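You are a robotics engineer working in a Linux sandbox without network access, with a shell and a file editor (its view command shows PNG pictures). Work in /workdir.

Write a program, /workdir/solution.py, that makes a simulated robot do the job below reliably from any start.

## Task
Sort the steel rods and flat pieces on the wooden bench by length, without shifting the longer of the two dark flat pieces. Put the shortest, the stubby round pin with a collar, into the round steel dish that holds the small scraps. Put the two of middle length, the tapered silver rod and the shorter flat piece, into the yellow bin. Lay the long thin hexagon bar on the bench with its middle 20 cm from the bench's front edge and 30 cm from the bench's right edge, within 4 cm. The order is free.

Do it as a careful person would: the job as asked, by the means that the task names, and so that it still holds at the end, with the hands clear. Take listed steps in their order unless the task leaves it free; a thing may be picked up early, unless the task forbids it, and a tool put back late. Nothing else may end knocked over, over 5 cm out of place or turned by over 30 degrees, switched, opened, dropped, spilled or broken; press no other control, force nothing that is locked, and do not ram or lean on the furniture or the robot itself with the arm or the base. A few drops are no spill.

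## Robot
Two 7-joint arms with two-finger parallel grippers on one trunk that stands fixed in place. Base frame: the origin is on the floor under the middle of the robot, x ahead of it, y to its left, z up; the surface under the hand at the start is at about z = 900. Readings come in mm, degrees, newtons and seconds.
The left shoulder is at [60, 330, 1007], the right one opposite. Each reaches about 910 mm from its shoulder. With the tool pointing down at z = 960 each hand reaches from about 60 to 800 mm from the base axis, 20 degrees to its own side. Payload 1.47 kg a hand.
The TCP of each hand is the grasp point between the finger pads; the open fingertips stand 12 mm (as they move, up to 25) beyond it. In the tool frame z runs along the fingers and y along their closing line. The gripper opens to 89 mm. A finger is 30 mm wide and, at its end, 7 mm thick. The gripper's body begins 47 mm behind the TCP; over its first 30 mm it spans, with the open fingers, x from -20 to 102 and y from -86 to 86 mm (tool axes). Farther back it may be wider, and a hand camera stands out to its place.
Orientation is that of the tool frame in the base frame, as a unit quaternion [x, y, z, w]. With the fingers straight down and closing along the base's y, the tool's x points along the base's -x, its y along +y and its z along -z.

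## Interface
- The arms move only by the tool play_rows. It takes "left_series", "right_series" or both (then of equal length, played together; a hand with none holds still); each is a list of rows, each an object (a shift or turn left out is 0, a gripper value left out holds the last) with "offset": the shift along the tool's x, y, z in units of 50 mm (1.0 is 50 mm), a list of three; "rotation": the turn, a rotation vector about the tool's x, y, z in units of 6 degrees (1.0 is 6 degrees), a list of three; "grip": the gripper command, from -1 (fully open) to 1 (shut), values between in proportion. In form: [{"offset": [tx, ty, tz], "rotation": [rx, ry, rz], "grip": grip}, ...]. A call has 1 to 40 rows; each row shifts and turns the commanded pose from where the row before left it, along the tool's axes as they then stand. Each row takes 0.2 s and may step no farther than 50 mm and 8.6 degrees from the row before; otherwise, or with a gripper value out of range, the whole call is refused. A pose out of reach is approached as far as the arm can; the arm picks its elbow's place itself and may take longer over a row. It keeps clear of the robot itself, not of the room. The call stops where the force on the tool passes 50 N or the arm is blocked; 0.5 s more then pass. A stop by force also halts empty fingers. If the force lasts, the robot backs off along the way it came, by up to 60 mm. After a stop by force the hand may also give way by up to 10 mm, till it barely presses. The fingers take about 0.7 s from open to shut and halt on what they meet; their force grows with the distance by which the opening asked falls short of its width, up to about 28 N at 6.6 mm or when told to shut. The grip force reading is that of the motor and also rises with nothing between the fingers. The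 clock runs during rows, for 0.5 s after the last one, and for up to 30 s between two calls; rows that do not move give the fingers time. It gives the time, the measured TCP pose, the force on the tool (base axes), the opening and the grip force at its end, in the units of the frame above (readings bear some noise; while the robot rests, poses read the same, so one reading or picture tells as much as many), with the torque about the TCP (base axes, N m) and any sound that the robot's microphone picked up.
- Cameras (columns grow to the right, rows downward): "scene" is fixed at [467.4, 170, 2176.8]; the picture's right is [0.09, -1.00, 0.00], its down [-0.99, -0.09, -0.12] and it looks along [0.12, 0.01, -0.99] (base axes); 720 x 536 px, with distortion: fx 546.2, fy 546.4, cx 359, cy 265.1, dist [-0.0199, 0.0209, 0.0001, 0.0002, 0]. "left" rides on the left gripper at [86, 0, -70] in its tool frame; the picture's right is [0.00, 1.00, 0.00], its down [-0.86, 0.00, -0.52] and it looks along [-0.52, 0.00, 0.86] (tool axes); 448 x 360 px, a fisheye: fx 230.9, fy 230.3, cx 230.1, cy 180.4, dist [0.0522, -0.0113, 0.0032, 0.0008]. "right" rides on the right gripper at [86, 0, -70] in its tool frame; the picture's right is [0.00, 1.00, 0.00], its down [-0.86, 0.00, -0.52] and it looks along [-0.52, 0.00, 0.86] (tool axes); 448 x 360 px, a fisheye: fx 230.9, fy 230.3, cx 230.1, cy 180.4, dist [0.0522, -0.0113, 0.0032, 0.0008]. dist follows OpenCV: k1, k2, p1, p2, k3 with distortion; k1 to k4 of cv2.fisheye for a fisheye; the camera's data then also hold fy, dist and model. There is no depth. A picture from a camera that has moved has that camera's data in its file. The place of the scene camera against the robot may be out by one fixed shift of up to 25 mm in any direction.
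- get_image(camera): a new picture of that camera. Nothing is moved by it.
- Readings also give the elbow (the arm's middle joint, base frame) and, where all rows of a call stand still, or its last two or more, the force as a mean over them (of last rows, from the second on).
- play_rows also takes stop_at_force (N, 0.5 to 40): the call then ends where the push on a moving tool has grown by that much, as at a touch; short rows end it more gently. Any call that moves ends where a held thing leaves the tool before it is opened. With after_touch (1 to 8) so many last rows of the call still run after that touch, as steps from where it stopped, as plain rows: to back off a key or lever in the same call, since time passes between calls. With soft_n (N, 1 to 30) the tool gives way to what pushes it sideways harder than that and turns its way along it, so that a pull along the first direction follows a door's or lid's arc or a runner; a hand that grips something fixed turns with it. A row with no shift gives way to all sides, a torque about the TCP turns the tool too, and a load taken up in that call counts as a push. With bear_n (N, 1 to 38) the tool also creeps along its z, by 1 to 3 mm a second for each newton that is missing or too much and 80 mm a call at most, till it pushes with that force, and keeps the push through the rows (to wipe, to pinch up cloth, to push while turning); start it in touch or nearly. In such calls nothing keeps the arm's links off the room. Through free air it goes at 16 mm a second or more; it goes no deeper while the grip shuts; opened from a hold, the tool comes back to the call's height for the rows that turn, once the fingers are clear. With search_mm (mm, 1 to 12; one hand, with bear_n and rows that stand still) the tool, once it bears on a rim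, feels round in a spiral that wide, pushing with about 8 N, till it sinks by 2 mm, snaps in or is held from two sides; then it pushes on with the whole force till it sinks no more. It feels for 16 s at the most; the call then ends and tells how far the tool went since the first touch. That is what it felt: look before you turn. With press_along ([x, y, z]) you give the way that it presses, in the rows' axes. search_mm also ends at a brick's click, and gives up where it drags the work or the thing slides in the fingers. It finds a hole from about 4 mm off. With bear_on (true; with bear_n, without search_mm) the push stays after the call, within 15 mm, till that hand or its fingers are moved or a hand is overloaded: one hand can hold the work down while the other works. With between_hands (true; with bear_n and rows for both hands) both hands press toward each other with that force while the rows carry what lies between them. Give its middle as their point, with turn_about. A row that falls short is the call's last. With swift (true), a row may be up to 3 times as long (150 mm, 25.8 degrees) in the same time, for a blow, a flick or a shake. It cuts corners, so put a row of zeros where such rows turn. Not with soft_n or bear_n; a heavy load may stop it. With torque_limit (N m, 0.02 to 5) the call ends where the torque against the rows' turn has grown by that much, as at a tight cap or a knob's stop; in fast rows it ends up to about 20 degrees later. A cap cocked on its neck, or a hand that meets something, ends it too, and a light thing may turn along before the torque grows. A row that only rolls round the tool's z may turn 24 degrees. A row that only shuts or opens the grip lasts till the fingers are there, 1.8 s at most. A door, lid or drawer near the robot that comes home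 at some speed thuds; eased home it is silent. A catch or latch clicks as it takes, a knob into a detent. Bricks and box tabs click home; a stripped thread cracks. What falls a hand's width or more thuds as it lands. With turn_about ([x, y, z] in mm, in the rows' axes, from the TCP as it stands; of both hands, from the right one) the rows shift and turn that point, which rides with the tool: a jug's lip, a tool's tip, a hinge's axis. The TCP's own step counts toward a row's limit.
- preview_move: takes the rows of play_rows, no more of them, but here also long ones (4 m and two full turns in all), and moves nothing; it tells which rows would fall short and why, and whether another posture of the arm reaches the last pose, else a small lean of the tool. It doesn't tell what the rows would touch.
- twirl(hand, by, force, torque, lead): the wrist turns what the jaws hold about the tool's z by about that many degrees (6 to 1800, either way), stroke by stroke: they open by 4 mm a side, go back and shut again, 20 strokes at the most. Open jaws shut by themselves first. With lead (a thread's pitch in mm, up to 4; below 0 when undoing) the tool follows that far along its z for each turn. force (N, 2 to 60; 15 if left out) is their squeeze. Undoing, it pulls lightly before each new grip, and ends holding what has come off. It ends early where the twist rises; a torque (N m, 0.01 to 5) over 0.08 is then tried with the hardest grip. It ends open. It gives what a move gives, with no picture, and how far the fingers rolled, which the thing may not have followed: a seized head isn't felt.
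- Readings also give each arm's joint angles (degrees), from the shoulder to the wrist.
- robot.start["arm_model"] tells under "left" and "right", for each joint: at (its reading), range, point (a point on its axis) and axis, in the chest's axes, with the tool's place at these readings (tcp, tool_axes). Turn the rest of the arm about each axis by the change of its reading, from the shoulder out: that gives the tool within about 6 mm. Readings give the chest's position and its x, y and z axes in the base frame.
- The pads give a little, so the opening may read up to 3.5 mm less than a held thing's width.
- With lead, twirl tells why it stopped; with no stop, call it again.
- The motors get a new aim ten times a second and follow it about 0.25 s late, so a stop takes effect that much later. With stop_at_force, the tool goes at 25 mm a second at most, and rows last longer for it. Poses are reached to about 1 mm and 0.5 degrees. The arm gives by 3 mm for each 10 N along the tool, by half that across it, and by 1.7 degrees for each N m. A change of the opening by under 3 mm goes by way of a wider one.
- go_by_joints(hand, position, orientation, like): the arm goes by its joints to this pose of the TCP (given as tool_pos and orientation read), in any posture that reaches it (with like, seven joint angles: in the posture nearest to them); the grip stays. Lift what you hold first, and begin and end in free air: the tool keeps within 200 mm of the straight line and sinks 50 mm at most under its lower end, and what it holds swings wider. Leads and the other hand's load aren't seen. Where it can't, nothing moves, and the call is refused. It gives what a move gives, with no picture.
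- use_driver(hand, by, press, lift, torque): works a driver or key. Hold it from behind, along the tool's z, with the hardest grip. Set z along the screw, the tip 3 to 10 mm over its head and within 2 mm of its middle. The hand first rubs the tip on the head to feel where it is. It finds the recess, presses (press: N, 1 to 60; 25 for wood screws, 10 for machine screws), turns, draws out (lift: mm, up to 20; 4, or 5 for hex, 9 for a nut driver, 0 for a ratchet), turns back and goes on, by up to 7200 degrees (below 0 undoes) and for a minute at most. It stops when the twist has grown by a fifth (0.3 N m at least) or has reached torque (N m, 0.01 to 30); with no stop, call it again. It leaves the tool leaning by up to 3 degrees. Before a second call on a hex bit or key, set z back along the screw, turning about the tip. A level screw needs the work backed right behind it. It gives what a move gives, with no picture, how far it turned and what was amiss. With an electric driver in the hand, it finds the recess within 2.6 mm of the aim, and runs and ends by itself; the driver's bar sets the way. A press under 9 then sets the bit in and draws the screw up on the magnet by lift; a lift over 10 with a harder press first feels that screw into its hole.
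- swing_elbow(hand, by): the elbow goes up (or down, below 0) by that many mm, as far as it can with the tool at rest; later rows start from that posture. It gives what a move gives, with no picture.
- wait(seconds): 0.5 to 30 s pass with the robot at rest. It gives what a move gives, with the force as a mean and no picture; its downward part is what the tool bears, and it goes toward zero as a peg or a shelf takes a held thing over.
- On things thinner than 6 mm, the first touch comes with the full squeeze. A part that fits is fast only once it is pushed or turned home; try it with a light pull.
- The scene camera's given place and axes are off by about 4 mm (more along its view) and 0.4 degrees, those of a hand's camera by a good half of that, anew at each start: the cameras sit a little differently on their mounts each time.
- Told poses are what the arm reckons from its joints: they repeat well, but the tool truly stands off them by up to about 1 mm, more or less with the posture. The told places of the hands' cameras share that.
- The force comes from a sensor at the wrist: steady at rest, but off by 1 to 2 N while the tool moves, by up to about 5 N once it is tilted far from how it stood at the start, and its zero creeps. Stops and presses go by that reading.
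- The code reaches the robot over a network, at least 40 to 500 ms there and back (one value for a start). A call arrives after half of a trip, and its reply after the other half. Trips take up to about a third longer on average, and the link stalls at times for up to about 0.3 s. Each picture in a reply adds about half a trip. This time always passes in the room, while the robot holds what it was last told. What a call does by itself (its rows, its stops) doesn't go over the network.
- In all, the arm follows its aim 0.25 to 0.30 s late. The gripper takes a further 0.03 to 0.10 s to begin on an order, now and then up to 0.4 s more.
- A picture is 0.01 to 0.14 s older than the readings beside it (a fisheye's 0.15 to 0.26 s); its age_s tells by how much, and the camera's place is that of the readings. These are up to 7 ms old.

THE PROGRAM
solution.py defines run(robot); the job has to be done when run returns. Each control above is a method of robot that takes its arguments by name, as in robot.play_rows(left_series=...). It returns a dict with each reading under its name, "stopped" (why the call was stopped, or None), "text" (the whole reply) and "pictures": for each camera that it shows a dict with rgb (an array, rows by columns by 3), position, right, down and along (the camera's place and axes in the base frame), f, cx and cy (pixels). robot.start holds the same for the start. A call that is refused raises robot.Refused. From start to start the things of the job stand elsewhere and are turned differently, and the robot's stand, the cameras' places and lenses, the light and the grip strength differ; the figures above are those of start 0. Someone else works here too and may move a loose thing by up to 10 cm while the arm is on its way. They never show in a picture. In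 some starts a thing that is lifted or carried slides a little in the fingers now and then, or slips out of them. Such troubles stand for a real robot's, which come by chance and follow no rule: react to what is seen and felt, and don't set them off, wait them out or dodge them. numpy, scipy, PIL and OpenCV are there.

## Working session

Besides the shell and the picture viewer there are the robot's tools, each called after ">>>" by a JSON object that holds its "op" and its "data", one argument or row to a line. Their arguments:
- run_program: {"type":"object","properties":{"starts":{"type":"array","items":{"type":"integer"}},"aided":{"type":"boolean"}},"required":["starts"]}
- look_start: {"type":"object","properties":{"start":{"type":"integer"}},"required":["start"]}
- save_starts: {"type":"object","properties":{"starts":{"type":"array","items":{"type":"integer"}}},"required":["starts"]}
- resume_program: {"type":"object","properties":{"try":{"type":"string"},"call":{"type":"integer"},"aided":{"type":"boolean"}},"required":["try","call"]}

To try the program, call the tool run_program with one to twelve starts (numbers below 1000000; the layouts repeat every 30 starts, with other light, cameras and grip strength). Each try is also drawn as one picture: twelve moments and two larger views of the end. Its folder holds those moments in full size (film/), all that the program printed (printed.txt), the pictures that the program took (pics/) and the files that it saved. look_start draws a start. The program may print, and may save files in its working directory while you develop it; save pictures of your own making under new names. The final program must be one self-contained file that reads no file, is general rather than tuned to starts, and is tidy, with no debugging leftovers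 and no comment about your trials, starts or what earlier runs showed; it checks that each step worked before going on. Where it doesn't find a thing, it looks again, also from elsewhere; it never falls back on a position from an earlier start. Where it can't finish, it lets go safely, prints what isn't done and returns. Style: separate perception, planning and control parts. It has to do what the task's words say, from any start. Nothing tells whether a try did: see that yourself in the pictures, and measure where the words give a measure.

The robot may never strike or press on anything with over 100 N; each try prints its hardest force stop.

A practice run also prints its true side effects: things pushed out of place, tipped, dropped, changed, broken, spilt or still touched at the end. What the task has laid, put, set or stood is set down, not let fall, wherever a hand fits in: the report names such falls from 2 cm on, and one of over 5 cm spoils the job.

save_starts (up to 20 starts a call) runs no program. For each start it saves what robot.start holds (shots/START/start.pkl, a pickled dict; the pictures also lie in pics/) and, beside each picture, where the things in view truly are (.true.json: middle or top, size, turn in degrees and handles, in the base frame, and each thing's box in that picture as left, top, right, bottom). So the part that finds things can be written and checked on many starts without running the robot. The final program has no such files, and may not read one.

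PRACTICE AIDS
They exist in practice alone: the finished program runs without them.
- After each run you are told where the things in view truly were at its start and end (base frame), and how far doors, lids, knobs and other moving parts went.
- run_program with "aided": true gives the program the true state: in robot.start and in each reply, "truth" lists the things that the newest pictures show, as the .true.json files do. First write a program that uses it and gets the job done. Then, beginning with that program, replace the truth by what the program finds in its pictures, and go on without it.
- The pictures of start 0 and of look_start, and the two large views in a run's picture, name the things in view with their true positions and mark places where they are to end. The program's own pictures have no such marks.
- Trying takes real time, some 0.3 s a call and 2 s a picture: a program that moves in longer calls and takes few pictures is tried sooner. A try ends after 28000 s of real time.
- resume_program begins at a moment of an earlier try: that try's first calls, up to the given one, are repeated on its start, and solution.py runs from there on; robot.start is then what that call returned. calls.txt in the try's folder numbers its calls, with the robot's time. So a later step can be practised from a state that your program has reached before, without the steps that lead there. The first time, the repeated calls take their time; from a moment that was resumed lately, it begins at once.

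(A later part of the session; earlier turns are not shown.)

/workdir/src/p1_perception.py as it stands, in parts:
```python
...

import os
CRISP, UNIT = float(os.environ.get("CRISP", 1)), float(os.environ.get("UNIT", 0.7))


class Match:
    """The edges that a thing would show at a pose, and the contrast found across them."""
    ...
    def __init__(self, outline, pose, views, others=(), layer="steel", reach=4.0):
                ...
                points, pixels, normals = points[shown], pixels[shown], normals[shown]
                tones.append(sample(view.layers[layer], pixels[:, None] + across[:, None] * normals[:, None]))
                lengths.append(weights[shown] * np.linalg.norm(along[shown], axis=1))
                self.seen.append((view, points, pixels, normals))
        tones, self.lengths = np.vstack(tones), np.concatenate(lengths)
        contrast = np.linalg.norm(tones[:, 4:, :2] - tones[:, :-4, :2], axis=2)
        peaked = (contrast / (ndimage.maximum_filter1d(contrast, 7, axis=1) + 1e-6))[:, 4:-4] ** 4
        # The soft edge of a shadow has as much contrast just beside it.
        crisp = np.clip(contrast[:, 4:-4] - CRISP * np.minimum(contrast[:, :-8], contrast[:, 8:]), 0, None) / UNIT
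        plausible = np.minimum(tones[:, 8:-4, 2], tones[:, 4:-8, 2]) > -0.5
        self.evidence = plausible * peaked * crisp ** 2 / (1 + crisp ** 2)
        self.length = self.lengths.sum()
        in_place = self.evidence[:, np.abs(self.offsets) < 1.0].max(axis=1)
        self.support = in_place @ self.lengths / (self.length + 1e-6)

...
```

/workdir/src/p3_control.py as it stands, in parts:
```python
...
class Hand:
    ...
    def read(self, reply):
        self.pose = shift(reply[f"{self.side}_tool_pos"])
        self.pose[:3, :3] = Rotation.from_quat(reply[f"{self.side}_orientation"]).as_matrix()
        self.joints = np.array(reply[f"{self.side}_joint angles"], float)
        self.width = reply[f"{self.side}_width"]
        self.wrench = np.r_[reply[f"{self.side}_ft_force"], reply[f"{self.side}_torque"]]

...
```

```bash
cd /workdir && cat src/p4_job.py; cat dev/shim.py; cat dev/build.sh dev/brief.sh dev/tr.sh dev/ev.sh; ls runs
```

```text
# ======================================================================================
# The job
# ======================================================================================

MOST_ROUNDS, MOST_TRIES, MOST_REGRASPS = 40, 8, 2
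TOUCH, BUMP = 2.5, 4.0      # newtons: setting a piece down, meeting something unforeseen


class Job:
    """Looks the bench over, then moves piece after piece and checks each step."""

    def __init__(self, robot):
        self.robot = robot
        self.layout = Layout()
        self.sight = Sight(self.layout)
        self.planner = Planner({side: Arm(robot.start, side) for side in SIDES}, self.layout)
        self.hands = {side: Hand(robot, side) for side in SIDES}
        self.places = {}        # where each piece was last seen or held
        self.doubted = {}       # where a close view failed to show a piece
        self.fallen = set()     # pieces that slipped and have not been set down since
        self.tries, self.regrasps = Counter(), Counter()

    # ---- getting about and looking ---------------------------------------------------

    def route(self, hand, goal):
        return self.planner.route(hand.side, hand.aim, hand.joints[6], goal, hand.width, hand.load)

    def travel(self, hand, goal):
        route = self.route(hand, goal)
        if route is None:
            raise Setback(f"the {hand.side} hand has no clear way")
        hand.follow(route)

    def park(self, hand):
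        if not close(hand.aim, rest_pose(hand.side)):
            self.travel(hand, rest_pose(hand.side))

    def take_turn(self, side):
        """Clear the way for one hand."""
        for hand in self.hands.values():
            if hand.side != side:
                self.park(hand)
        return self.hands[side]

    def unfold(self):
        for side in sorted(SIDES, key=lambda side: -SIDES[side] * self.hands[side].pose[1, 3]):
            pose = rest_pose(side)
            self.hands[side].swing(pose, self.planner.arms[side].solve(pose[None])[0][0])

    def view(self, hand):
        return self.sight.view(hand.picture(), hand.side, hand.pose, hand.width)

    def views(self, viewpoints):
        """Pictures from those viewpoints that can be reached; the hand that is out goes first."""
        parked = {side: close(hand.aim, rest_pose(side)) for side, hand in self.hands.items()}
        views = []
        for side, pose in sorted(viewpoints, key=lambda viewpoint: (parked[viewpoint[0]], viewpoint[0])):
            hand = self.take_turn(side)
            route = self.route(hand, pose)
            if route is not None:
                hand.follow(route)
                hand.grip(FULL_OPENING)
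                views.append(self.view(hand))
        return views

    def survey(self, variant, focus):
        """Look over the whole bench, each variant from other places, and closely where the piece
        in focus and any missing ones last were."""
        views, viewpoints = [], []
        if self.layout.corner is None:
            views = self.views(survey_row(400, 400, 25, variant))
            if not self.sight.find_bench(views):
                raise Setback("the edges of the bench were not seen")
        front = self.layout.corner[0]
        if not views or front > 270:
            viewpoints += survey_row(front + 200, 380, 25, variant)
        viewpoints += survey_row(front + 395, 320, 40, variant)
        for name, place in self.places.items():
            if name == focus or name not in self.layout.poses:
                viewpoints += self.planner.close_views(place)
        self.sight.survey(views + self.views(viewpoints))
        self.places.update({name: middle_of(name, pose) for name, pose in self.layout.poses.items()})

    def still_there(self, hand, name):
        """Whether a piece is seen where it should be. A survey that has found it unmoved since
        overrules a close view that fails again."""
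        if self.sight.confirm(self.view(hand), name):
            return True
        earlier, self.doubted[name] = self.doubted.get(name), middle_of(name, self.layout.poses[name])
        return earlier is not None and np.linalg.norm(earlier - self.doubted[name]) < 9

    # ---- picking up ------------------------------------------------------------------

    def hover(self, hand, plan):
        """Hover over a piece until a fresh look agrees with the plan."""
        name = plan.grasp.load.name
        for _ in range(4):
            self.travel(hand, plan.grasp.hover)
            hand.grip(plan.grasp.opening)
            if not self.still_there(hand, name):
                raise Setback(f"the {name} is not where it was")
            plan = self.planner.plan(name, [hand.side], near=hand.aim)
            if plan is None:
                break
            if close(plan.grasp.hover, hand.aim):
                return plan
        raise Setback(f"no grasp of the {name} was found")

    def grasp(self, hand, grasp):
        """Reach round a piece and shut the fingers on it."""
        name = grasp.load.name
        hand.grip(grasp.opening)
        hand.tare()
        if not hand.feel([grasp.hover, grasp.tool], BUMP) and self.still_there(hand, name):
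            hand.grip(0.0)
            if abs(hand.width - grasp.load.width) < GRIP_TOLERANCE:
                hand.load = grasp.load
                del self.layout.poses[name]
                return
            hand.grip(grasp.opening)
        self.planner.failed.append(grasp.tool)
        hand.move([grasp.hover], pace=12.0)
        raise Setback(f"the {name} was not met as planned")

    def lift(self, hand):
        """Raise the load a little and make sure that it hangs freely, balanced and deep enough."""
        planned, gripped = hand.load, hand.width
        name, piece = planned.name, PIECES[planned.name]
        hand.move([shift(LIFT * Z) @ hand.aim], pace=8.0)
        hand.load = self.sight.in_hand(self.view(hand), planned)
        centre = carry(hand.pose @ hand.load.hold, piece.centre[None])[0] - hand.pose[:3, 3]
        balanced = 0.65 < hand.weight() / piece.weight < 1.5 and np.linalg.norm(hand.lever() - centre[:2]) < 25
        slide, swing = apart(hand.load.hold, planned.hold)
        firm = gripped - hand.width < 1.5 and (swing < 6 if name == PIN else slide < 8)
        if not (balanced and firm) and self.regrasps[name] < MOST_REGRASPS:
            self.regrasps[name] += 1
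            raise Setback(f"the {name} does not sit well in the fingers")
        hand.move(self.planner.off_the_edge(hand.side, hand.aim, hand.load))

    # ---- setting down ----------------------------------------------------------------

    def bring(self, hand, final):
        """Carry the load until a fresh look agrees with the placing that was planned."""
        name, choose = hand.load.name, self.planner.placing if final else self.planner.stopover
        placing = choose(hand.side, hand.load, hand.aim)
        for _ in range(4):
            if placing is None:
                break
            self.travel(hand, placing.path[0])
            view = self.view(hand)
            hand.load = self.sight.in_hand(view, hand.load)
            if final and GOALS[name] is not None and not self.sight.follow(view, GOALS[name], hand.load):
                raise Setback(f"the {GOALS[name]} is not where it was")
            placing = choose(hand.side, hand.load, hand.aim)
            if placing is not None and close(placing.path[0], hand.aim):
                return placing
        raise Setback(f"there is no way to set the {name} down as planned")

    def touch_down(self, hand, rest):
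        """Lower the load until it touches; how far above its planned rest that happened."""
        if not hand.feel([shift(-22 * Z) @ rest], TOUCH, pace=1.5):
            raise Setback(f"the {hand.load.name} found nothing to rest on")
        return hand.pose[2, 3] - rest[2, 3]

    def lay(self, hand, rest):
        """Lower the load until all its weight is borne. If one end touches first, it levels
        itself between the pads."""
        self.touch_down(hand, rest)
        for _ in range(8):
            if hand.weight() < 1.0:
                break
            hand.move([shift(-1.5 * Z) @ hand.aim])

    def seat_pin(self, hand, rest):
        """Stand the pin on the floor of the dish. While it meets scraps instead, which it might
        topple from, ease them aside."""
        above = shift(16 * Z)
        for _ in range(2):
            if self.touch_down(hand, rest) < 4:
                return
            for start, stroke in self.planner.nudges(hand.side, hand.load, rest):
                hand.move([above @ rest, above @ start], pace=8.0, spin=3.0)
                self.touch_down(hand, start)
                raised = shift(1.0 * Z) @ hand.aim
                hand.move([raised], pace=2.0)
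                hand.feel([shift(stroke) @ raised], BUMP, pace=2.0)
                hand.move([above @ raised], pace=8.0)
            hand.move([above @ rest], pace=8.0, spin=3.0)
        self.touch_down(hand, rest)

    def release(self, hand, opening):
        """Open the fingers, at first only a little, and note where the piece is left."""
        (name, hold, _), hand.load = hand.load, None
        self.layout.poses[name] = settled(name, hand.pose @ hold)
        self.places[name] = middle_of(name, self.layout.poses[name])
        self.fallen.discard(name)
        hand.grip(hand.width + 4)
        hand.grip(opening)

    def set_down(self, hand, placing, final, last_try=False):
        """Lower the load along a placing and let go; False, drawn back, if something is in its way.
        Low in the bin, it may come to rest on what lies there."""
        name, (*way_in, rest) = hand.load.name, placing.path
        hand.move(way_in[:1])
        if hand.feel(way_in[1:], BUMP):
            low = final and GOALS[name] == BIN and (hand.pose @ hand.load.hold)[2, 3] < BENCH_Z + 55
            if not (low and (name == ROD or last_try)):
                nearest = int(np.argmin([apart(pose, hand.pose)[0] for pose in way_in]))
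                hand.move([shift(8 * Z) @ hand.aim, *way_in[:max(nearest, 1)][::-1]], pace=10.0)
                return False
        elif final and name == PIN:
            self.seat_pin(hand, rest)
        else:
            self.lay(hand, rest)
        self.release(hand, placing.opening)
        hand.move(placing.way_out, pace=12.0)
        if not self.still_there(hand, name):
            raise Setback(f"the {name} is not seen as it was set down")
        return True

    def move_piece(self, plan):
        hand = self.take_turn(plan.side)
        plan = self.hover(hand, plan)
        self.grasp(hand, plan.grasp)
        self.lift(hand)
        for last_try in (False, False, True):
            if self.set_down(hand, self.bring(hand, plan.final), plan.final, last_try):
                return
        raise Setback(f"something is in the way of the {hand.load.name}")

    def let_go(self, hand):
        """Empty a hand: set its load down at a free spot, or else right where it is."""
        if hand.holds():
            try:
                self.set_down(hand, self.bring(hand, False), False)
            except Setback as setback:
                print(f"Note: {setback}.")
        if hand.holds():
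            hand.feel([shift((BENCH_Z - hand.pose[2, 3]) * Z) @ hand.aim], TOUCH, pace=3.0)
            self.release(hand, hand.width + 14)
        if hand.load is not None:
            (name, hold, width), hand.load = hand.load, None
            self.places[name] = middle_of(name, hand.pose @ hold)
            self.fallen.add(name)
            hand.grip(width)

    # ---- the whole -------------------------------------------------------------------

    def left_to_do(self):
        return [name for name in GOALS if not self.layout.sorted(name)]

    def next_plan(self):
        """The first piece that is easily taken to its goal, or else the least awkward move. The
        flat piece goes into the bin before the rod if it can. What fell is set down anew."""
        plans = []
        for name in GOALS:
            wanted = name in self.fallen or not self.layout.sorted(name)
            known = name in self.layout.poses and GOALS[name] in (None, *self.layout.poses)
            plan = self.planner.plan(name) if wanted and known and self.tries[name] < MOST_TRIES else None
            if plan is not None:
                early = name == ROD and not self.layout.sorted(SHORT_FLAT)
                plans.append((plan.cost + 20 * early + 40 * (not plan.final), plan))
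                if plans[-1][0] < 6:
                    break
        return min(plans, key=lambda entry: entry[0])[1] if plans else None

    def work(self):
        """Move pieces while the layout is known; survey at first, after a setback and at the end."""
        informed, focus, surveys = False, None, 0
        for variant in range(MOST_ROUNDS):
            try:
                plan = self.next_plan() if informed else None
                if plan is not None:
                    focus, surveys = plan.grasp.load.name, 0
                    self.tries[focus] += 1
                    self.move_piece(plan)
                    focus = None
                elif surveys < (4 if self.left_to_do() or not informed else 1):
                    surveys += 1
                    for hand in self.hands.values():
                        self.let_go(hand)
                    self.survey(variant, focus)
                    informed = True
                else:
                    return
            except Setback as setback:
                print(f"Looking again: {setback}.")
                informed = False

    def finish(self):
        for hand in self.hands.values():
            try:
                self.let_go(hand)
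                self.park(hand)
            except (Setback, self.robot.Refused) as trouble:
                print(f"The {hand.side} hand stays where it is: {trouble}.")
        for name in GOALS:
            if not self.layout.sorted(name):
                print(f"Not done: the {name} was not seen at its goal.")
            elif name in self.fallen:
                print(f"Not done properly: the {name} fell to its goal and could not be taken up again.")
            else:
                print(f"Done: the {name} is at its goal.")


def run(robot):
    job = Job(robot)
    try:
        job.unfold()
        job.work()
    except (Setback, robot.Refused) as trouble:
        print(f"Giving up: {trouble}.")
    job.finish()
"""Development harness: loads the parts, logs calls and pictures; truth (if given) is only reported."""
import sys,pickle,time,traceback; sys.path.insert(0,'/workdir/dev')
import numpy as np
from offline import load_src,NAMES,true_pose
np.set_printoptions(suppress=True,precision=1,linewidth=170)

import builtins
def print(*a,**k):
    k.pop('file',None)
    with open('trace.txt','a') as f: builtins.print(*a,file=f,**k)
def both(*a):
    print(*a); builtins.print(*a)

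class Spy:
    def __init__(s,robot): s.r=robot; s.start=robot.start; s.Refused=robot.Refused; s.truth={}; s.n=0; s.last=robot.start
    def __getattr__(s,name):
        f=getattr(s.r,name)
        def call(**k):
            s.n+=1
            try: r=f(**k)
            except s.Refused as e:
                print(f"  #{s.n} REFUSED {name}",e); raise
            moved=[]
            for t in r.get('truth') or []:
                if t['name']=='steel offcut':
                    key=t['name']+str(min(range(4),key=lambda i:np.linalg.norm(np.subtract(s.truth['steel offcut%d'%i]['centre'],t['centre'])) if 'steel offcut%d'%i in s.truth else 22))
                    t=dict(t,name=key)
                o=s.truth.get(t['name'])
                if o and 'centre' in t and np.linalg.norm(np.subtract(o['centre'],t['centre']))>3: moved.append(f"{t['name']}->{t['centre']} {t['yaw']} {t['tilt']}")
                s.truth[t['name']]=t
            if name=='get_image':
                r['pictures'][k['camera']]['truth']={t['name']:t for t in r.get('truth') or []}; r['pictures'][k['camera']]['call']=s.n; r['pictures'][k['camera']]['things']=r.get('truth')
                print(f"  #{s.n} picture {k['camera']}",*moved)
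            else:
                s.last=r; h=k.get('hand') or ('left' if 'left_series' in k else 'right' if 'right_series' in k else s.h); s.h=h
                rows=k.get(h+'_series',[]); extra={a:b for a,b in k.items() if a in('stop_at_force','by')}
                print(f"  #{s.n} t{r['t']} {name[:5]} {h[0]} n{len(rows)} {extra or ''} p{r[h+'_tool_pos']} w{r[h+'_width']} F{r[h+'_ft_force']} q{np.round(r[h+'_joint angles']).astype(int)}",(r['stopped'] or '')[:110],*moved,*[v for a,v in r.items() if 'sound' in a or 'hear' in a])
            return r
        return call

def make(prepare=None):
    g=load_src('p0_model','p1_perception','p2_plan','p3_control','p4_job'); log=[]; g['print']=both
    V=g['View']; init=V.__init__
    def keep(s,*a): init(s,*a); s.args=a
    V.__init__=keep
    S=g['Sight']; fits=[]; _fit=g['fit']
    def spy_fit(*a,**k):
        m=_fit(*a,**k); fits.append((m.pose,m.support,m.length)); return m
    g['fit']=spy_fit
    def wrap(name):
        f=getattr(S,name)
        def call(s,views,*a):
            vs=views if isinstance(views,list) else [views]; t=time.process_time(); fits.clear()
            entry={'what':name,'views':[v.args for v in vs],'args':[tuple(x) if isinstance(x,tuple) else x for x in a],'before':dict(s.layout.poses),'corner':s.layout.corner,'mount':{k:list(v) for k,v in s.mount_errors.items()},'clutter':None}
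            r=f(s,views,*a); entry['after']=dict(s.layout.poses); entry['result']=tuple(r) if isinstance(r,tuple) else r; log.append(entry)
            if name=='survey' and s.layout.clutter is not None: entry['clutter']=s.layout.clutter[2]<=0
            report(g,s.layout,entry,time.process_time()-t,len(log)-1,fits)
            return r
        setattr(S,name,call)
    for n in ('find_bench','survey','follow','confirm','in_hand'): wrap(n)
    J=g['Job']; mp=J.move_piece
    def move_piece(s,plan):
        both('PLAN',plan.grasp.load.name,plan.side,'final' if plan.final else 'RELAY',round(plan.cost,2),'tilt',round(np.degrees(np.arccos(min(1,-plan.grasp.tool[2,2]))))); return mp(s,plan)
    J.move_piece=move_piece
    H=g['Hand']; lv=H.lever
    def lever(s):
        r=lv(s); c=g['carry'](s.pose@s.load.hold,g['PIECES'][s.load.name].centre[None])[0]-s.pose[:3,3]
        print(f'    weight {s.weight():.2f} lever {r} expected {c[:2]}'); return r
    H.lever=lever
    td=J.touch_down
    def touch_down(s,*a):
        r=td(s,*a); print(f'    touch {r:.1f}'); return r
    J.touch_down=touch_down
    if prepare: prepare(g)
    def run(robot):
        try: g['run'](Spy(robot))
        except Exception: both(traceback.format_exc())
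        pickle.dump(log,open('log.pkl','wb'))
    return run

def report(g,layout,entry,seconds,index,fits):
    T={}
    for v in entry['views']: T.update(v[0].get('truth',{}))
    T={NAMES[n]:true_pose(g,t) for n,t in T.items() if n in NAMES}
    mid=g['middle_of']
    def sup(p):
        near=[f for f in fits if g['apart'](f[0],p)[0]<6 and g['apart'](f[0],p)[1]<4]
        return f" s{max(f[1] for f in near):.2f}" if near else ''
    def say(n,p):
        return f"{n[:7]} {mid(n,p).round()} {g['bearing'](g['long_axis'](n,p)):.0f}/{np.degrees(np.arccos(min(1,p[2,2]))):.0f}"+sup(p)+(f" err{mid(n,p)-mid(n,T[n])}" if n in T else '')
    head=f"    [{index}] {entry['what']} {seconds:.1f}s"
    if entry['what']=='find_bench': print(head,layout.corner)
    elif entry['what']=='in_hand': print(head,entry['result'][1][:3,3],'was',entry['args'][0][1][:3,3],say(entry['result'][0],entry['views'][0][2]@entry['result'][1]))
    elif entry['what']=='survey':
        print(head,len(entry['views']),'views; MISSING',[n for n in g['POSTURES'] if n not in layout.poses])
        for n,p in layout.poses.items(): print('       ',say(n,p))
    else:
        n=entry['args'][0]; print(head,entry['result'],say(n,layout.poses[n]) if n in layout.poses else n+' GONE')
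#!/bin/bash
cd /workdir
python - <<'PY'
parts=[open(f'src/{p}.py').read().strip('\n') for p in ('p0_model','p1_perception','p2_plan','p3_control','p4_job')]
open('solution.py','w').write('\n\n\n'.join(parts)+'\n')
PY
python -c "import ast;ast.parse(open('/workdir/solution.py').read())"; wc solution.py
#!/bin/bash
/workdir/dev/tr.sh $1 ${2:-190} | grep -vE "^  #[0-9]+ (t[0-9.]+ (go_by|play_) [lr] n[0-9]+  p[^q]*q\[[^]]*\] *$|picture [a-z]* *$)"
#!/bin/bash
sed -e 's/steel offcut[0-9]->\[[^]]*\] [-0-9.]* [0-9]*//g; s/stopped in row \([0-9]*\) ([a-z]* hand): the force on the tool changed.*pose now/FORCE\1/; s/; the commanded pose is now the measured one//; s/stop_at_force/saf/; s/\.0\([],]\)/\1/g' /workdir/runs/$1/trace.txt | cut -c1-${2:-200}
#!/bin/bash
export OMP_NUM_THREADS=1 OPENBLAS_NUM_THREADS=1; w=$1; shift; cd /workdir
python dev/evalp.py $w 0 "$@" > /tmp/o0 2>&1 & python dev/evalp.py $w 1 "$@" > /tmp/o1 2>&1; wait; cat /tmp/o0 /tmp/o1 > /tmp/ev_$w.txt
003_start12
004_start2
005_start2
006_start0
007_start1
007_start2
007_start3
007_start4
007_start5
007_start6
008_start1
008_start10
008_start11
008_start12
008_start13
008_start14
008_start8
008_start9
009_start11
010_start4
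011_start2
012_start15
012_start7
013_start16
013_start17
013_start18
013_start19
013_start20
013_start21
013_start22
013_start23
013_start24
013_start25
013_start26
013_start27
```

```bash
cd /workdir && python - <<'E'
s=open('src/p1_perception.py').read()
s=s.replace('''import os
CRISP, UNIT = float(os.environ.get("CRISP", 1)), float(os.environ.get("UNIT", 0.7))


''','')
s=s.replace("crisp = np.clip(contrast[:, 4:-4] - CRISP * np.minimum(contrast[:, :-8], contrast[:, 8:]), 0, None) / UNIT","crisp = np.clip(contrast[:, 4:-4] - np.minimum(contrast[:, :-8], contrast[:, 8:]), 0, None) / 0.7")
open('src/p1_perception.py','w').write(s)
E
cat dev/evalp.py dev/margins.py dev/offline.py dev/seefit.py; ls -la /tmp/ev_*; cp /tmp/ev_s.txt /tmp/ev_s_old.txt 2>/dev/null
```

```text
"""Replays logged looks: evalp.py KINDS PART [run prefixes]. s survey (no prior), f follow, c confirm, w confirm at wrong places, h in hand."""
import sys,time; sys.path.insert(0,'/workdir/dev')
from seefit import *
mid=middle_of
def err(n,p,t):
    d=mid(n,p)-mid(n,t); c=long_axis(n,p)@long_axis(n,t)
    if n==DISH: a=0
    elif n==PIN: a=abs(np.degrees(np.arccos(np.clip(p[2,2],-1,1))-np.arccos(np.clip(t[2,2],-1,1))))
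    else: a=np.degrees(np.arccos(min(1,c if n==ROD else abs(c))))
    return d,a
def replay(r,what):
    lg=log(r); rng=np.random.default_rng(0); mount=None; surveys=0; seen=[]
    for i,e in enumerate(lg):
        k=e['what']; L=Layout(); S=Sight(L); L.corner=e['corner']; L.poses=dict(e['before']); T={}
        if 'mount' in e: mount=e['mount']
        elif k=='survey' and mount is None:
            for a in e['views']: S.view(*a)
            mount=S.mount_errors
        for a in e['views']: T.update(truths(a[0]))
        def views():
            vs=[View(*a) for a in e['views']]; S.mount_errors=mount; S.adjust(vs); fits.clear(); return vs
        if k=='survey' and 's' in what:
            key=np.concatenate([T[n][:3,3] if n in T else np.zeros(3) for n in PIECES])
            if any(np.abs(key-o).max()<15 for o in seen): continue
            seen.append(key); L.poses={}; vs=views(); ch=Chart(vs,L.corner-10,L.corner+(BENCH_DEPTH-8,BENCH_LENGTH,0))
            for n in POSTURES:
                fits.clear(); S.locate(n,ch); p=L.poses.get(n); s=f'{r} {i} survey {n[:7]} '
                if n not in T: print(s,'NOTRUTH',p is not None); continue
                ms=[m for o,m in fits if m.length>150 and S.possible(n,m.pose)]
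                good=[m for m in ms if np.linalg.norm(err(n,m.pose,T[n])[0])<12]; bad=[m for m in ms if np.linalg.norm(err(n,m.pose,T[n])[0])>40]
                for tag,x in (('true',good),('false',bad)):
                    m=max(x,key=S.merit,default=None); s+=f'{tag} {m.support:.2f} {m.length:.0f} ' if m else f'{tag} 0 0 '
                if p is None: s+='MISSING'
                else: d,a=err(n,p,T[n]); s+=f'err {d} {a:.1f}'+(' BAD' if np.linalg.norm(d)>7 or a>6 else '')
                print(s,flush=True)
                if p is None or np.linalg.norm(d)>12: L.poses[n]=T[n] if n!=PIN else L.poses.pop(n,T[n])
        elif k=='follow' and 'f' in what:
            n=e['args'][0]; v=views()[0]; ok=S.follow(v,n,Load(*e['args'][1]))
            if n in T:
                m=max([m for o,m in fits],key=S.merit); d,a=err(n,L.poses[n],T[n]) if ok else (np.zeros(3),99)
                print(r,i,'follow',n[:7],f'{m.support:.2f} {m.length:.0f} with',e['args'][1][0][:7],'err',d,f'{a:.1f}','BAD' if np.linalg.norm(d)>5 or a>3 else '')
        elif k=='confirm' and e['args'][0] in T:
            n=e['args'][0]; moved=np.linalg.norm(err(n,L.poses[n],T[n])[0])
            if 'c' in what:
                v=views()[0]; ok=S.confirm(v,n); m=([f for o,f in fits if f.pose is L.poses[n]] or [max([f for o,f in fits],key=S.merit)])[0]; d,a=err(n,m.pose,T[n])
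                print(r,i,'confirm',n[:7],ok,f'{m.support:.2f} {m.length:.0f} w {v.width:.0f} h {v.tool[2,3]-900:.0f} moved {moved:.0f} err {d} {a:.1f}','BAD' if ok!=(moved<9) or (ok and np.linalg.norm(d)>6) else '')
            if 'w' in what and not L.sorted(n) and moved<9:
                v=views()[0]; P=e['before'][n]; c=mid(n,P)
                for _ in range(3):
                    a=rng.uniform(0,6.3); dd=rng.uniform(20,100)
                    L.poses[n]=shift(c+dd*np.array([np.cos(a),np.sin(a),0]))@turn(Z,rng.uniform(-15,15))@shift(-c)@P; fits.clear()
                    ok=S.confirm(v,n); m=([f for o,f in fits if f.pose is L.poses[n]] or [max([f for o,f in fits],key=S.merit)])[0]
                    print(r,i,'wrong',n[:7],ok,f'{m.support:.2f} {m.length:.0f} off {dd:.0f}','BAD' if ok else '')
        elif k=='in_hand' and 'h' in what:
            ld=Load(*e['args'][0]); n=ld.name; a=e['views'][0]
            if n not in T: continue
            if n!=PIN and i and any(x['what']=='in_hand' for x in lg[max(i-3,0):i]):
                ld=Load(*[x for x in lg[max(i-3,0):i] if x['what']=='in_hand'][0]['args'][0])
            new=S.in_hand(views()[0],ld); p=a[2]@new.hold; q=a[2]@ld.hold
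            tilt=[t['tilt'] for k,t in a[0]['truth'].items() if NAMES.get(k)==n][0]; tl=lambda p:np.degrees(np.arccos(min(1,p[2,2])))
            d=a[2][:3,:3].T@(mid(n,p)-mid(n,T[n])); d0=a[2][:3,:3].T@(mid(n,q)-mid(n,T[n])); m=Match(OUTLINES[n],p,[View(*a)] and views())
            print(r,i,'hand',n[:7],f'{m.support:.2f} {m.length:.0f} err',d,'prior err',d0,f'tilt {tilt} mine {tl(p):.1f} prior {tl(q):.1f}','BAD' if np.linalg.norm(d)>5 or abs(tilt-tl(p))>3 else '',flush=True)
if __name__=='__main__':
    rs=[r for r in runs() if len(sys.argv)<4 or any(r.startswith(x) for x in sys.argv[3:])]
    for r in rs[int(sys.argv[2])::2]: replay(r,sys.argv[1])
import sys,re,numpy as np
from collections import defaultdict
D=defaultdict(list)
for l in open(sys.argv[1]):
    w=l.split()
    if len(w)>3 and w[2]=='survey' and 'true' in w:
        i=w.index('true'); D['survey '+w[3]].append([float(w[i+1]),float(w[i+2]),float(w[i+4]),float(w[i+5])])
    elif len(w)>3 and w[2] in('confirm','wrong'):
        i=[k for k,x in enumerate(w) if x in('True','False')][0]
        if w[2]=='wrong' or float(w[w.index('moved')+1])<5: D[w[2]+' '+w[3]].append([float(w[i+1]),float(w[i+2]),w[i]=='True'])
q=lambda x,p:np.round(np.percentile(x,p),2)
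for k in sorted(D):
    a=np.array(D[k])
    if k.startswith('survey'): t=a[a[:,0]>0]; print(k,len(a),'unfound',len(a)-len(t),'true',q(t[:,0],[0,10,50]),'false',q(a[:,2],[50,90,100]))
    elif k.startswith('confirm'): print(k,len(a),'rejected',int((1-a[:,2]).sum()),q(a[:,0],[0,10,50]))
    else: print(k,len(a),'accepted',int(a[:,2].sum()),np.sort(a[a[:,2]>0,0])[-4:])
import sys,time; sys.path.insert(0,'/workdir/dev')
from geo import start; from tab import truth
def load_src(*parts):
    g={}
    for p in parts: exec(compile(open(f'/workdir/src/{p}.py').read(),p+'.py','exec'),g)
    return g
NAMES={'locating pin':'collared pin','drift pin':'tapered rod','sawn flat bar':'shorter flat piece','hexagon bar':'hexagon bar','flat bar':'longer flat piece','offcut bin':'yellow bin','scrap dish':'scrap dish'}
def true_pose(g,t):
    import numpy as np
    sh,tu,Z,Y=g['shift'],g['turn'],g['Z'],g['Y']; c=np.array(t['centre'],float); n=t['name']
    if n=='locating pin':
        if t['tilt']<30: return sh(c-55*Z)
        return sh(c)@tu(Z,t['yaw'])@tu(Y,t['tilt'])@sh(-55*Z)
    if n=='scrap dish': return sh([c[0],c[1],900])
    if n=='offcut bin': return sh([c[0],c[1],900])@tu(Z,t['yaw']-90)
    return sh(c)@tu(Z,t['yaw'])@tu(Y,t['tilt'] if n=='sawn flat bar' else 0)
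def true_clutter(g,corner):
    import numpy as np
    o=corner+(-100,-50,0); X,Y,Zz=np.meshgrid(*[np.arange(n)*10. for n in (80,165,26)],indexing='ij'); X=X-100; Y=Y-50
    D=np.full(X.shape,100.)
    for x,y,r,h in ((500,590,53,121),(510,1050,82,76),(500,390,65,145),(40,1370,110,130)):
        D=np.minimum(D,np.hypot(np.maximum(np.hypot(X-x,Y-y)-r,0),np.maximum(Zz-h,0)))
    return o,10.,D
def true_layout(g,T):
    import numpy as np
    L=g['Layout'](); t=T['fitting bench top']['top']; L.corner=np.array([t[0]-325,t[1]-630,900.])
    for n,m in NAMES.items():
        if n in T: L.poses[m]=true_pose(g,T[n])
    L.clutter=true_clutter(g,L.corner); return L
"""seefit.py RUN INDEX NAME: repeats a logged look and shows the fitted outline (green) and the truth (red) in each view."""
import sys; sys.path.insert(0,'/workdir/dev')
from ov import *
from collections import namedtuple
Load=namedtuple('Load','name hold width')
fits=[]; _fit=g['fit']
def spy_fit(*a,**k):
    m=_fit(*a,**k); fits.append((a[0],m)); return m
g['fit']=spy_fit
def redo(r,i,lg=None):
    lg=lg or log(r); e=lg[i]; L=Layout(); S=Sight(L)
    vs=[View(*a) for a in e['views']]; S.mount_errors=e['mount']; S.adjust(vs)
    L.corner=e['corner']; L.poses=dict(e['before']); fits.clear()
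    T={}
    for a in e['views']: T.update(truths(a[0]))
    args=[Load(*x) if isinstance(x,tuple) else x for x in e['args']]
    res=getattr(S,e['what'])(vs if e['what'] in('survey','find_bench') else vs[0],*args)
    return e,L,S,vs,T,res
if __name__=='__main__':
    r,i,n=sys.argv[1],int(sys.argv[2]),globals()[sys.argv[3]]
    e,L,S,vs,T,res=redo(r,i)
    print(e['what'],[ (t['name'],t['centre'],t['yaw'],t['tilt']) for a in e['views'] for k,t in a[0]['truth'].items() if NAMES.get(k)==n][:1])
    mine=vs[0].tool@res.hold if e['what']=='in_hand' else L.poses.get(n)
    ms=[m for o,m in fits if o is OUTLINES[n]]
    for m in sorted(ms,key=lambda m:-S.merit(m))[:8]+ms[-1:]: print(middle_of(n,m.pose),f'{bearing(long_axis(n,m.pose)):.0f} up {long_axis(n,m.pose)[2]:.2f} sup {m.support:.2f} len {m.length:.0f}',S.possible(n,m.pose))
    ims=[]; s=4 if len(vs)>1 else 2
    for pose,col in ((mine,(0,255,0)),(T.get(n,e['before'].get(n)),None if len(vs)>1 else (0,0,255))):
        if pose is None: continue
        for v,a in zip(vs,e['views']):
            u=v.pixels(middle_of(n,pose)[None])[0]
            if len(vs)==1: ims.append(draw(up(a[0],2),v,n,pose,2,col))
            elif 20<u[0]<430 and 20<u[1]<340:
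                im=up(a[0],s)
                if col: draw(im,v,n,pose,s,col)
                im=cv2.copyMakeBorder(im,200,200,200,200,0); c=(u*s).astype(int)+200
                ims.append(im[c[1]-170:c[1]+170,c[0]-170:c[0]+170])
    cv2.imwrite('/workdir/v/fit.png',mont(ims,5 if len(vs)>1 else 2))
-rw-r--r-- 1 agent agent 56918 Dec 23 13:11 /tmp/ev_c.txt
-rw-r--r-- 1 agent agent 38041 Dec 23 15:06 /tmp/ev_cwf.txt
-rw-r--r-- 1 agent agent 64556 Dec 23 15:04 /tmp/ev_cwfh.txt
-rw-r--r-- 1 agent agent 10124 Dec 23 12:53 /tmp/ev_h.txt
-rw-r--r-- 1 agent agent 21030 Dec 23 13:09 /tmp/ev_r.txt
-rw-r--r-- 1 agent agent 29270 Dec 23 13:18 /tmp/ev_s.txt
```

```bash
cd /workdir && dev/brief.sh 013_start19 170 | head -150; ls runs/013_start19
```

```text
    [0] find_bench 0.2s [ 250.5 -698.5  900. ]
    [1] survey 15.3s 8 views; MISSING []
        yellow  [491. 380. 962.] -37/0 s0.64 err[ 1.5  3.4 -0.3]
        longer  [472.  -8. 904.] 0/0 s0.71 err[ 2.1  2.3 -0. ]
        scrap d [791. 120. 921.] 0/0 s0.62 err[ 2.4  1.7 -0. ]
        hexagon [ 472. -190.  910.] -0/0 s0.65 err[ 2.3 -0.1 -0.5]
        shorter [505. -41. 912.] 90/2 s0.78 err[ 1.8 -0.3 -0. ]
        tapered [332. 110. 914.] 2/0 s0.73 err[1.8 1.9 0. ]
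        collare [507. 205. 954.] 55/0 s0.62 err[ 2.6  2.  -0. ]
PLAN collared pin right final 2.39 tilt 50
    [2] confirm 0.2s True collare [505. 203. 955.] -125/0 s0.66 err[1.3 0.1 0.1]
  #39 t88.5 play_ r n17 {'saf': 4.0} p[497.7, 201.8, 944] w58.1 F[0, 0.1, -0.3] q[ 59  27  -1  98 -68  37  98] 
    [3] confirm 0.2s True collare [504. 203. 956.] -125/0 s0.83 err[-0.2 -0.4  1.9]
  #42 t92.9 play_ r n6  p[497.2, 201.8, 983.5] w24.0 F[-0.3, 0.4, -4.7] q[ 58  24   0  97 -63  40  92]  locating pin->[505, 203, 973] -84.0 0
    [4] in_hand 0.5s [-43.4   0.   45.8] was [-28.1  -0.   33.4] collare [504. 203. 975.] -8/0 s0.79 err[-0.6 -1.   2.8]
    weight 4.70 lever [-6.4  2.1] expected [7.2 1.2]
  #44 t96.7 play_ r n5  p[578.4, 159.2, 1010.1] w0.0 F[0, 0.3, -0.1] q[ 47  24   1  93 -54  32  74] stopped in row 5 (right hand): the held thing left the tool locating p
  #45 t98.1 wait r n0  p[578.4, 159.1, 1010.1] w0.0 F[0.1, 0, -0.3] q[ 47  24   1  93 -54  32  74] 
Looking again: the collared pin has slipped from the fingers.
    [5] survey 14.7s 11 views; MISSING []
        yellow  [491. 380. 962.] -37/0 s0.60 err[ 1.4  3.  -0.1]
        longer  [471.  -8. 904.] -0/0 s0.64 err[ 1.4  1.7 -0. ]
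        scrap d [791. 119. 921.] -0/0 s0.54 err[ 1.6  0.6 -0. ]
        hexagon [ 472. -189.  910.] 0/0 s0.67 err[ 2.1  0.8 -0.5]
        shorter [505. -42. 913.] 90/3 s0.76 err[ 1.6 -0.6  0.7]
        tapered [332. 109. 914.] 1/0 s0.70 err[2.  1.4 0. ]
        collare [607. 200. 920.] 9/92 s0.52 err[1.7 0.5 0. ]
PLAN shorter flat piece left final 4.02 tilt 0
    [6] confirm 0.2s True shorter [502. -39. 913.] 90/3 s0.88 err[-0.7  1.7  0.7]
  #88 t220.6 play_ l n14 {'saf': 4.0} p[501.9, -52.7, 926.4] w44.0 F[-0.4, -0.4, 0] q[ 40  24   2  92  -1  64 -48] 
    [7] confirm 0.1s True shorter [502. -38. 912.] 90/3 s0.88 err[-0.9  2.5  0.1]
  #91 t227.1 play_ l n6  p[502.3, -52.3, 966.5] w30.0 F[-0.5, -0.5, -5.3] q[ 39  22   2  88  -1  70 -49]  sawn flat bar->[503, -40, 953] -90.0 4
    [8] in_hand 0.1s [-14.1   0.5  16.9] was [-13.   0.  14.] shorter [502. -38. 950.] 90/3 s0.88 err[-1.3  1.8 -2.4]
    weight 5.30 lever [-5.7 11.3] expected [-0.6 14.1]
  #93 t230.1 play_ l n4  p[502.4, -52, 1036.8] w0.0 F[-0.5, -0.3, -0.2] q[ 39  22   2  77  -1  81 -48]  sawn flat bar->[532, -31, 913] -115.0 3
  #94 t231.7 wait l n0  p[502.2, -52.2, 1036.1] w0.0 F[-0.5, -0.5, -0.2] q[ 39  22   2  77  -1  81 -48] 
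Looking again: the shorter flat piece has slipped from the fingers.
    [9] survey 18.9s 11 views; MISSING []
        yellow  [491. 380. 962.] -37/0 s0.59 err[ 1.5  3.4 -0.2]
        longer  [471.  -9. 904.] 0/0 s0.71 err[ 1.4  1.  -0. ]
        scrap d [791. 119. 921.] -0/0 s0.53 err[ 1.9  1.3 -0. ]
        hexagon [ 471. -191.  910.] -0/0 s0.52 err[ 1.4 -1.5 -0.5]
        shorter [533. -30. 912.] 65/0 s0.81 err[ 1.3  0.5 -0.8]
        tapered [331. 109. 914.] 2/0 s0.66 err[1.  1.3 0. ]
        collare [607. 200. 920.] 9/92 s0.56 err[2.1 0.6 0. ]
PLAN hexagon bar right final 0.0 tilt 0
    [10] confirm 0.3s True hexagon [ 471. -190.  910.] -0/0 s0.49 err[ 0.9 -0.3 -0.4]
  #137 t346.6 play_ r n14 {'saf': 4.0} p[470.8, -190.6, 927.1] w48.9 F[-0.2, 0.7, -0.1] q[ 20  -4  -1 128   0  56  19] 
    [11] confirm 0.2s True hexagon [ 471. -191.  910.] -0/0 s0.48 err[ 1.  -0.5 -0.1]
  #140 t352.0 play_ r n6  p[471, -190.1, 967] w21.9 F[0, 0.9, -10.6] q[ 20  -6  -1 124   0  62  19]  hexagon bar->[470, -190, 950] 180.0 0
    [12] in_hand 0.1s [ 0.   0.6 17.6] was [ 0.   0.  16.9] hexagon [ 471. -191.  949.] -0/0 s0.62 err[ 1.  -0.8  0.4]
    weight 10.50 lever [-1.   2.9] expected [-0.  -0.7]
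  #142 t356.6 play_ r n6  p[473.5, -294, 970.3] w21.9 F[-0.1, 0.8, -10.3] q[ 15 -10 -10 127  -2  63 -15]  hexagon bar->[473, -294, 953] -159.0 0
  #143 t359.7 play_ r n6  p[449.2, -397.5, 972.4] w21.9 F[0.1, 0.9, -10.4] q[ 11 -15 -20 131  -6  64 -50]  hexagon bar->[449, -398, 955] -136.0 1
    [13] in_hand 0.1s [ 0.   0.4 16.1] was [ 0.   0.6 17.6] hexagon [ 450. -399.  956.] 44/0 s0.83 err[1.1 0.5 1.5]
  #147 t366.5 play_ r n7 {'saf': 4.0} p[449.5, -398.8, 937.5] w21.9 F[0.1, 0.8, -10.4] q[ -8 -12  -2 135  -1  57 -54]  hexagon bar->[449, -399, 920] -135.0 0
  #148 t368.3 play_ r n23 {'saf': 2.5} p[449.6, -399, 935.1] w21.9 F[0, 0.9, -10.9] q[ -8 -12  -2 135  -1  57 -54] FORCE3 l hexagon bar->[449, -400, 915] -135.0 3
  #149 t369.9 wait r n0  p[449.6, -399, 935.1] w21.9 F[-0.1, 0.7, -10.5] q[ -8 -12  -2 135  -1  57 -54] 
    touch 9.5
  #155 t379.3 wait r n0  p[449.5, -398.7, 929.9] w21.9 F[0, 0.1, -3.2] q[ -8 -12  -2 136  -1  56 -54] 
  #157 t382.2 wait r n0  p[449.5, -398.7, 929.9] w21.9 F[-0.8, 0.5, -0.5] q[ -8 -12  -2 136  -1  56 -54] 
    [14] confirm 0.2s True hexagon [ 449. -397.  910.] 44/0 s0.90 err[ 1.5  1.5 -0.4]
PLAN shorter flat piece left final 9.35 tilt 7
    [15] confirm 0.4s True shorter [532. -29. 912.] 65/0 s0.86 err[ 0.2  2.2 -0.7]
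  #169 t416.7 play_ l n14 {'saf': 4.0} p[526, -43.3, 934.4] w43.5 F[-0.7, -0.7, -0.1] q[ 40  28   2  84  -8  70 -70] 
    [16] confirm 0.2s True shorter [532. -28. 912.] 65/0 s0.84 err[ 0.1  2.7 -1.3]
  #172 t422.7 play_ l n6  p[525.6, -43, 974.1] w30.0 F[-0.7, -0.6, -5.5] q[ 39  27   3  80  -8  76 -71]  sawn flat bar->[531, -30, 953] -115.0 0
    [17] in_hand 0.1s [-13.2   0.9  25.6] was [-12.9   0.   23.1] shorter [531. -28. 950.] 65/1 s0.88 err[ 0.5  2.1 -2.7]
    weight 5.40 lever [5.6 9.3] expected [ 5.9 15.1]
  #174 t426.8 play_ l n7  p[525.3, -43.3, 1093.7] w30.0 F[-0.8, -0.6, -5] q[ 40  31   3  53  -8  98 -73]  sawn flat bar->[531, -31, 1068] -115.0 2
  #175 t430.3 play_ l n12  p[568, 171.5, 1121.9] w30.0 F[-0.9, -0.5, -6] q[ 22  10  -5  80   2  87 -63]  sawn flat bar->[567, 181, 1094] -79.0 11
  #176 t433.7 play_ l n11  p[502.5, 372.9, 1114.6] w30.0 F[-0.6, -0.6, -5.6] q[ 12 -14 -19 110   4  75 -44]  sawn flat bar->[499, 376, 1083] -37.0 22
    [18] in_hand 0.1s [-12.4   0.7  28.4] was [-13.2   0.9  25.6] shorter [ 497.  376. 1085.] 144/20 s0.65 err[-2.6  0.1  1.6]
    [19] follow 1.0s True yellow  [492. 379. 962.] -37/0 s0.80 err[ 2.3  1.8 -0.5]
  #179 t438.8 play_ l n1  p[501.9, 372.1, 1117.4] w30.0 F[-0.6, -0.8, -5.9] q[ -9 -14  -1 110   9  75 -50]  sawn flat bar->[499, 375, 1086] -38.0 23
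  #180 t447.2 play_ l n36 {'saf': 4.0} p[503.6, 370.9, 946.6] w30.0 F[-1.5, -0.2, -5.5] q[ -7   1   4 118  -5  66 -39]  sawn flat bar->[493, 380, 918] -38.0 3
  #181 t450.8 play_ l n23 {'saf': 2.5} p[503.8, 371.1, 936.9] w30.0 F[-1, -0.8, -4.8] q[ -7   2   4 119  -5  65 -38] FORCE9 li sawn flat bar->[492, 380, 909] -38.0 0
  #182 t452.4 wait l n0  p[504.1, 371.1, 936.8] w30.0 F[-0.8, -0.9, -4.7] q[ -7   2   4 119  -6  65 -38] 
    touch 1.7
  #184 t455.4 wait l n0  p[504.1, 371.2, 936.8] w30.0 F[-0.7, -0.8, -0.3] q[ -7   2   4 119  -5  65 -39] 
  #185 t457.5 play_ l n1  p[503.9, 371.8, 937.4] w34.0 F[0.5, 0.4, 0.3] q[ -7   2   4 119  -5  65 -39]  offcut bin->[491, 380, 962] 54.0 0
    [20] confirm 0.2s True shorter [494. 383. 910.] 142/0 s0.88 err[0.1 1.3 1.2]
PLAN tapered rod left final 1.68 tilt 0
    [21] confirm 0.2s True tapered [333. 110. 914.] 2/0 s0.61 err[ 3.   1.6 -0.2]
  #194 t480.0 play_ l n14 {'saf': 4.0} p[290.7, 108.4, 926.7] w58.1 F[-0.8, -0.9, -0.4] q[ 44 -27   0 149   0  58  46] 
    [22] confirm 0.3s True tapered [332. 109. 913.] 2/0 s0.59 err[ 2.   1.5 -0.5]
  #197 t485.9 play_ l n6  p[290.6, 108.4, 967.4] w31.6 F[-0.5, -0.7, -5.8] q[ 44 -30   0 144   0  65  46]  drift pin->[330, 110, 954] 2.0 0
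    [23] in_hand 0.1s [39.3  0.5 17.2] was [42.   0.  13.5] tapered [330. 109. 950.] 1/0 s0.66 err[-0.1 -0.9 -3.9]
    weight 5.10 lever [ 2. -2.] expected [-2.7  0.1]
  #199 t488.6 play_ l n2  p[311.8, 109, 967.4] w31.6 F[-1.1, -0.9, -6.1] q[ 43 -26  -1 142  -1  64  44]  drift pin->[351, 110, 954] 2.0 0
  #200 t491.2 play_ l n6  p[391.7, 172.8, 1025.8] w31.6 F[-0.5, -0.6, -5.6] q[ 41 -22 -13 128  -5  73  20]  drift pin->[430, 166, 1013] -10.0 0
  #202 t495.4 play_ l n7  p[449.6, 275.9, 1088.5] w31.6 F[-1, -0.6, -5.9] q[ 22 -17 -12 114  -3  83 -12]  drift pin->[486, 261, 1075] -23.0 0
  #203 t497.9 play_ l n7  p[465.2, 398.6, 1147.6] w31.6 F[-0.6, -0.9, -5.6] q[ 17 -12 -22  99  -5  92 -42]  drift pin->[496, 376, 1134] -36.0 0
  #205 t502.4 play_ l n4  p[465.7, 398.8, 1077.3] w31.6 F[-1, -0.5, -5.9] q[ -9 -13  -1 113   0  80 -46]  drift pin->[497, 376, 1064] -36.0 0
    [24] in_hand 0.1s [38.2 -0.8 17.2] was [39.3  0.5 17.2] tapered [ 497.  377. 1060.] -36/0 s0.66 err[ 0.1  1.  -3.8]
    [25] follow 0.9s True yellow  [481. 390. 960.] 144/0 s0.90 err[-11.3  11.1  -2.2]
  #207 t505.7 play_ l n1  p[458.2, 405.8, 1075] w31.6 F[-0.6, -1, -5.8] q[ -9 -15  -1 114   0  80 -47]  drift pin->[489, 383, 1062] -36.0 0
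  #208 t511.4 play_ l n23 {'saf': 4.0} p[458.9, 406.4, 965.5] w31.6 F[-0.8, -0.8, -5.7] q[ -9 -12  -2 130   0  62 -47]  drift pin->[490, 384, 952] -36.0 0
  #209 t516.4 play_ l n30 {'saf': 2.5} p[458.5, 406.6, 941.1] w31.6 F[-0.9, -0.6, -5.9] q[ -9 -11  -2 133   0  58 -47] FORCE19 l drift pin->[490, 384, 928] -36.0 0
  #210 t518.0 wait l n0  p[458.6, 406.6, 941.3] w31.6 F[-0.9, -0.7, -5.6] q[ -9 -11  -2 133   0  58 -47] 
    touch -1.7
  #212 t520.9 wait l n0  p[458.8, 406.6, 941] w31.6 F[0.1, -0.7, -1.5] q[ -9 -10  -2 133  -1  58 -47] 
    [26] confirm 0.2s True tapered [491. 387. 924.] -36/0 s0.85 err[ 1.3  2.4 -4.2]
PLAN collared pin left RELAY 0.5 tilt 0
    [27] confirm 0.3s True collare [609. 199. 920.] 9/92 s0.57 err[ 3.7 -0.1 -0.3]
  #223 t544.1 play_ l n14 {'saf': 4.0} p[603.9, 198.8, 928.1] w51.3 F[-0.8, -0.7, -0.5] q[13 19  1 99  0 62 23] 
    [28] confirm 0.3s True collare [609. 202. 920.] 12/92 s0.52 err[ 3.9  2.2 -0.4]
  #226 t549.5 play_ l n6  p[604, 198.8, 968.4] w23.5 F[-0.9, -0.6, -5.2] q[12 17  1 95  0 68 23]  locating pin->[605, 199, 960] -81.0 92
    [29] in_hand 0.6s [-51.9   0.    7.9] was [-50.    0.    7.2] collare [606. 200. 957.] 9/94 s0.65 err[ 1.4  0.  -3.1]
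    weight 4.40 lever [ 0.  11.4] expected [2.9 0.8]
  #229 t558.4 play_ l n8  p[605.6, 201.7, 974.8] w3.2 F[-0.9, -0.7, -0.8] q[  5  17   8  95   0  68 -39]  locating pin->[583, 184, 920] -147.0 92
  #230 t560.0 wait l n0  p[605.4, 201.9, 974.4] w0.0 F[-1, -0.7, -0.5] q[  5  17   8  95   0  68 -39]  locating pin->[565, 167, 920] 46.0 92
Looking again: the collared pin has slipped from the fingers.
    [30] survey 18.6s 11 views; MISSING []
        yellow  [494. 383. 960.] 143/0 s0.50 err[ 0.4  3.6 -2.1]
        longer  [472.  -8. 904.] -0/0 s0.63 err[ 1.7  2.3 -0. ]
        scrap d [791. 119. 921.] -0/0 s0.57 err[ 1.7  1.  -0. ]
        hexagon [ 449. -399.  910.] 45/0 s0.67 err[ 1.2 -0.1 -0.5]
        shorter [495. 384. 905.] 143/0 s0.72 err[ 1.2  0.8 -4. ]
        tapered [492. 389. 920.] -35/1 s0.70 err[ 1.9  3.7 -7.6]
        collare [567. 167. 920.] -47/92 err[2.8 0.5 0. ]
PLAN collared pin left RELAY 0.03 tilt 30
    [31] confirm 0.5s True collare [567. 167. 920.] -45/92 s0.54 err[ 2.   0.1 -0.3]
  #275 t674.1 play_ l n14 {'saf': 4.0} p[571, 163, 932.3] w50.8 F[-1, -1.1, -0.5] q[ 22  41   3  64 -12 103 -21] 
    [32] confirm 0.2s True collare [567. 167. 920.] -45/92 s0.47 err[ 1.9  0.7 -0.4]
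  #278 t679.5 play_ l n6  p[571.2, 162.7, 972.1] w24.0 F[-1.1, -1.3, -5.2] q[ 22  41   2  57 -12 110 -22]  locating pin->[566, 168, 960] 47.0 92
    [33] in_hand 0.6s [-47.9  -0.2  44.6] was [-45.9  -0.   39.5] collare [565. 170. 956.] -45/92 s0.89 err[-0.7  1.9 -4.3]
    weight 4.50 lever [-13.3  -2.2] expected [-5.9  6.5]
Looking again: there is no way to set the collared pin down as planned.
Note: there is no way to set the collared pin down as planned.
  #280 t685.5 play_ l n25 {'saf': 2.5} p[570.4, 162.9, 932.5] w24.0 F[-0.5, -1.2, -4.2] q[ 22  41   3  64 -12 103 -21] FORCE16 l locating pin->[566, 168, 920] 47.0 92
  #281 t687.1 wait l n0  p[570.4, 162.9, 932.5] w24.0 F[-1.5, -0.8, -4.4] q[ 22  41   3  64 -12 103 -21] 
    [34] survey 19.3s 11 views; MISSING []
        yellow  [496. 383. 963.] -37/0 s0.63 err[1.9 3.1 0.3]
        longer  [472.  -8. 904.] -0/0 s0.62 err[ 1.8  1.7 -0. ]
        scrap d [791. 119. 921.] -0/0 s0.58 err[ 2.   0.6 -0. ]
        hexagon [ 449. -399.  910.] 45/0 s0.66 err[ 0.9  0.1 -0.5]
        shorter [497. 382. 905.] 142/0 s0.82 err[ 3.1 -0.9 -4. ]
        tapered [492. 389. 914.] -35/0 s0.66 err[  1.7   3.9 -14. ]
        collare [569. 171. 920.] -45/92 s0.53 err[2.6 2.  0. ]
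PLAN collared pin left RELAY 0.06 tilt 30
    [35] confirm 0.5s True collare [568. 169. 920.] -44/92 s0.57 err[ 1.8  0.8 -0.3]
  #327 t797.7 play_ l n14 {'saf': 4.0} p[572.6, 165, 932.4] w50.8 F[-1, -1.1, -0.4] q[ 22  42   2  63 -12 104 -20] 
    [36] confirm 0.3s True collare [566. 168. 920.] -43/92 s0.46 err[-0.2 -1.  -0.1]
  #330 t802.9 play_ l n6  p[572.7, 165.3, 972.9] w23.5 F[-0.5, -1.4, -4.9] q[ 22  42   2  56 -12 111 -22]  locating pin->[568, 171, 960] 48.0 93
    [37] in_hand 0.4s [-47.5  -0.3  45.4] was [-45.9   0.   39.5] collare [566. 172. 955.] -44/92 s0.85 err[-1.3  1.6 -4.5]
    weight 4.30 lever [0.  4.7] expected [-6.   6.6]
Looking again: there is no way to set the collared pin down as planned.
Note: there is no way to set the collared pin down as planned.
  #332 t808.6 play_ l n25 {'saf': 2.5} p[573.8, 164.8, 932.8] w23.5 F[-0.2, -1.5, -3.6] q[ 22  42   2  62 -12 104 -20] FORCE16 l locating pin->[569, 170, 920] 48.0 92
calls.txt
film
film.png
log.pkl
pics
printed.txt
solution.py
trace.txt
```

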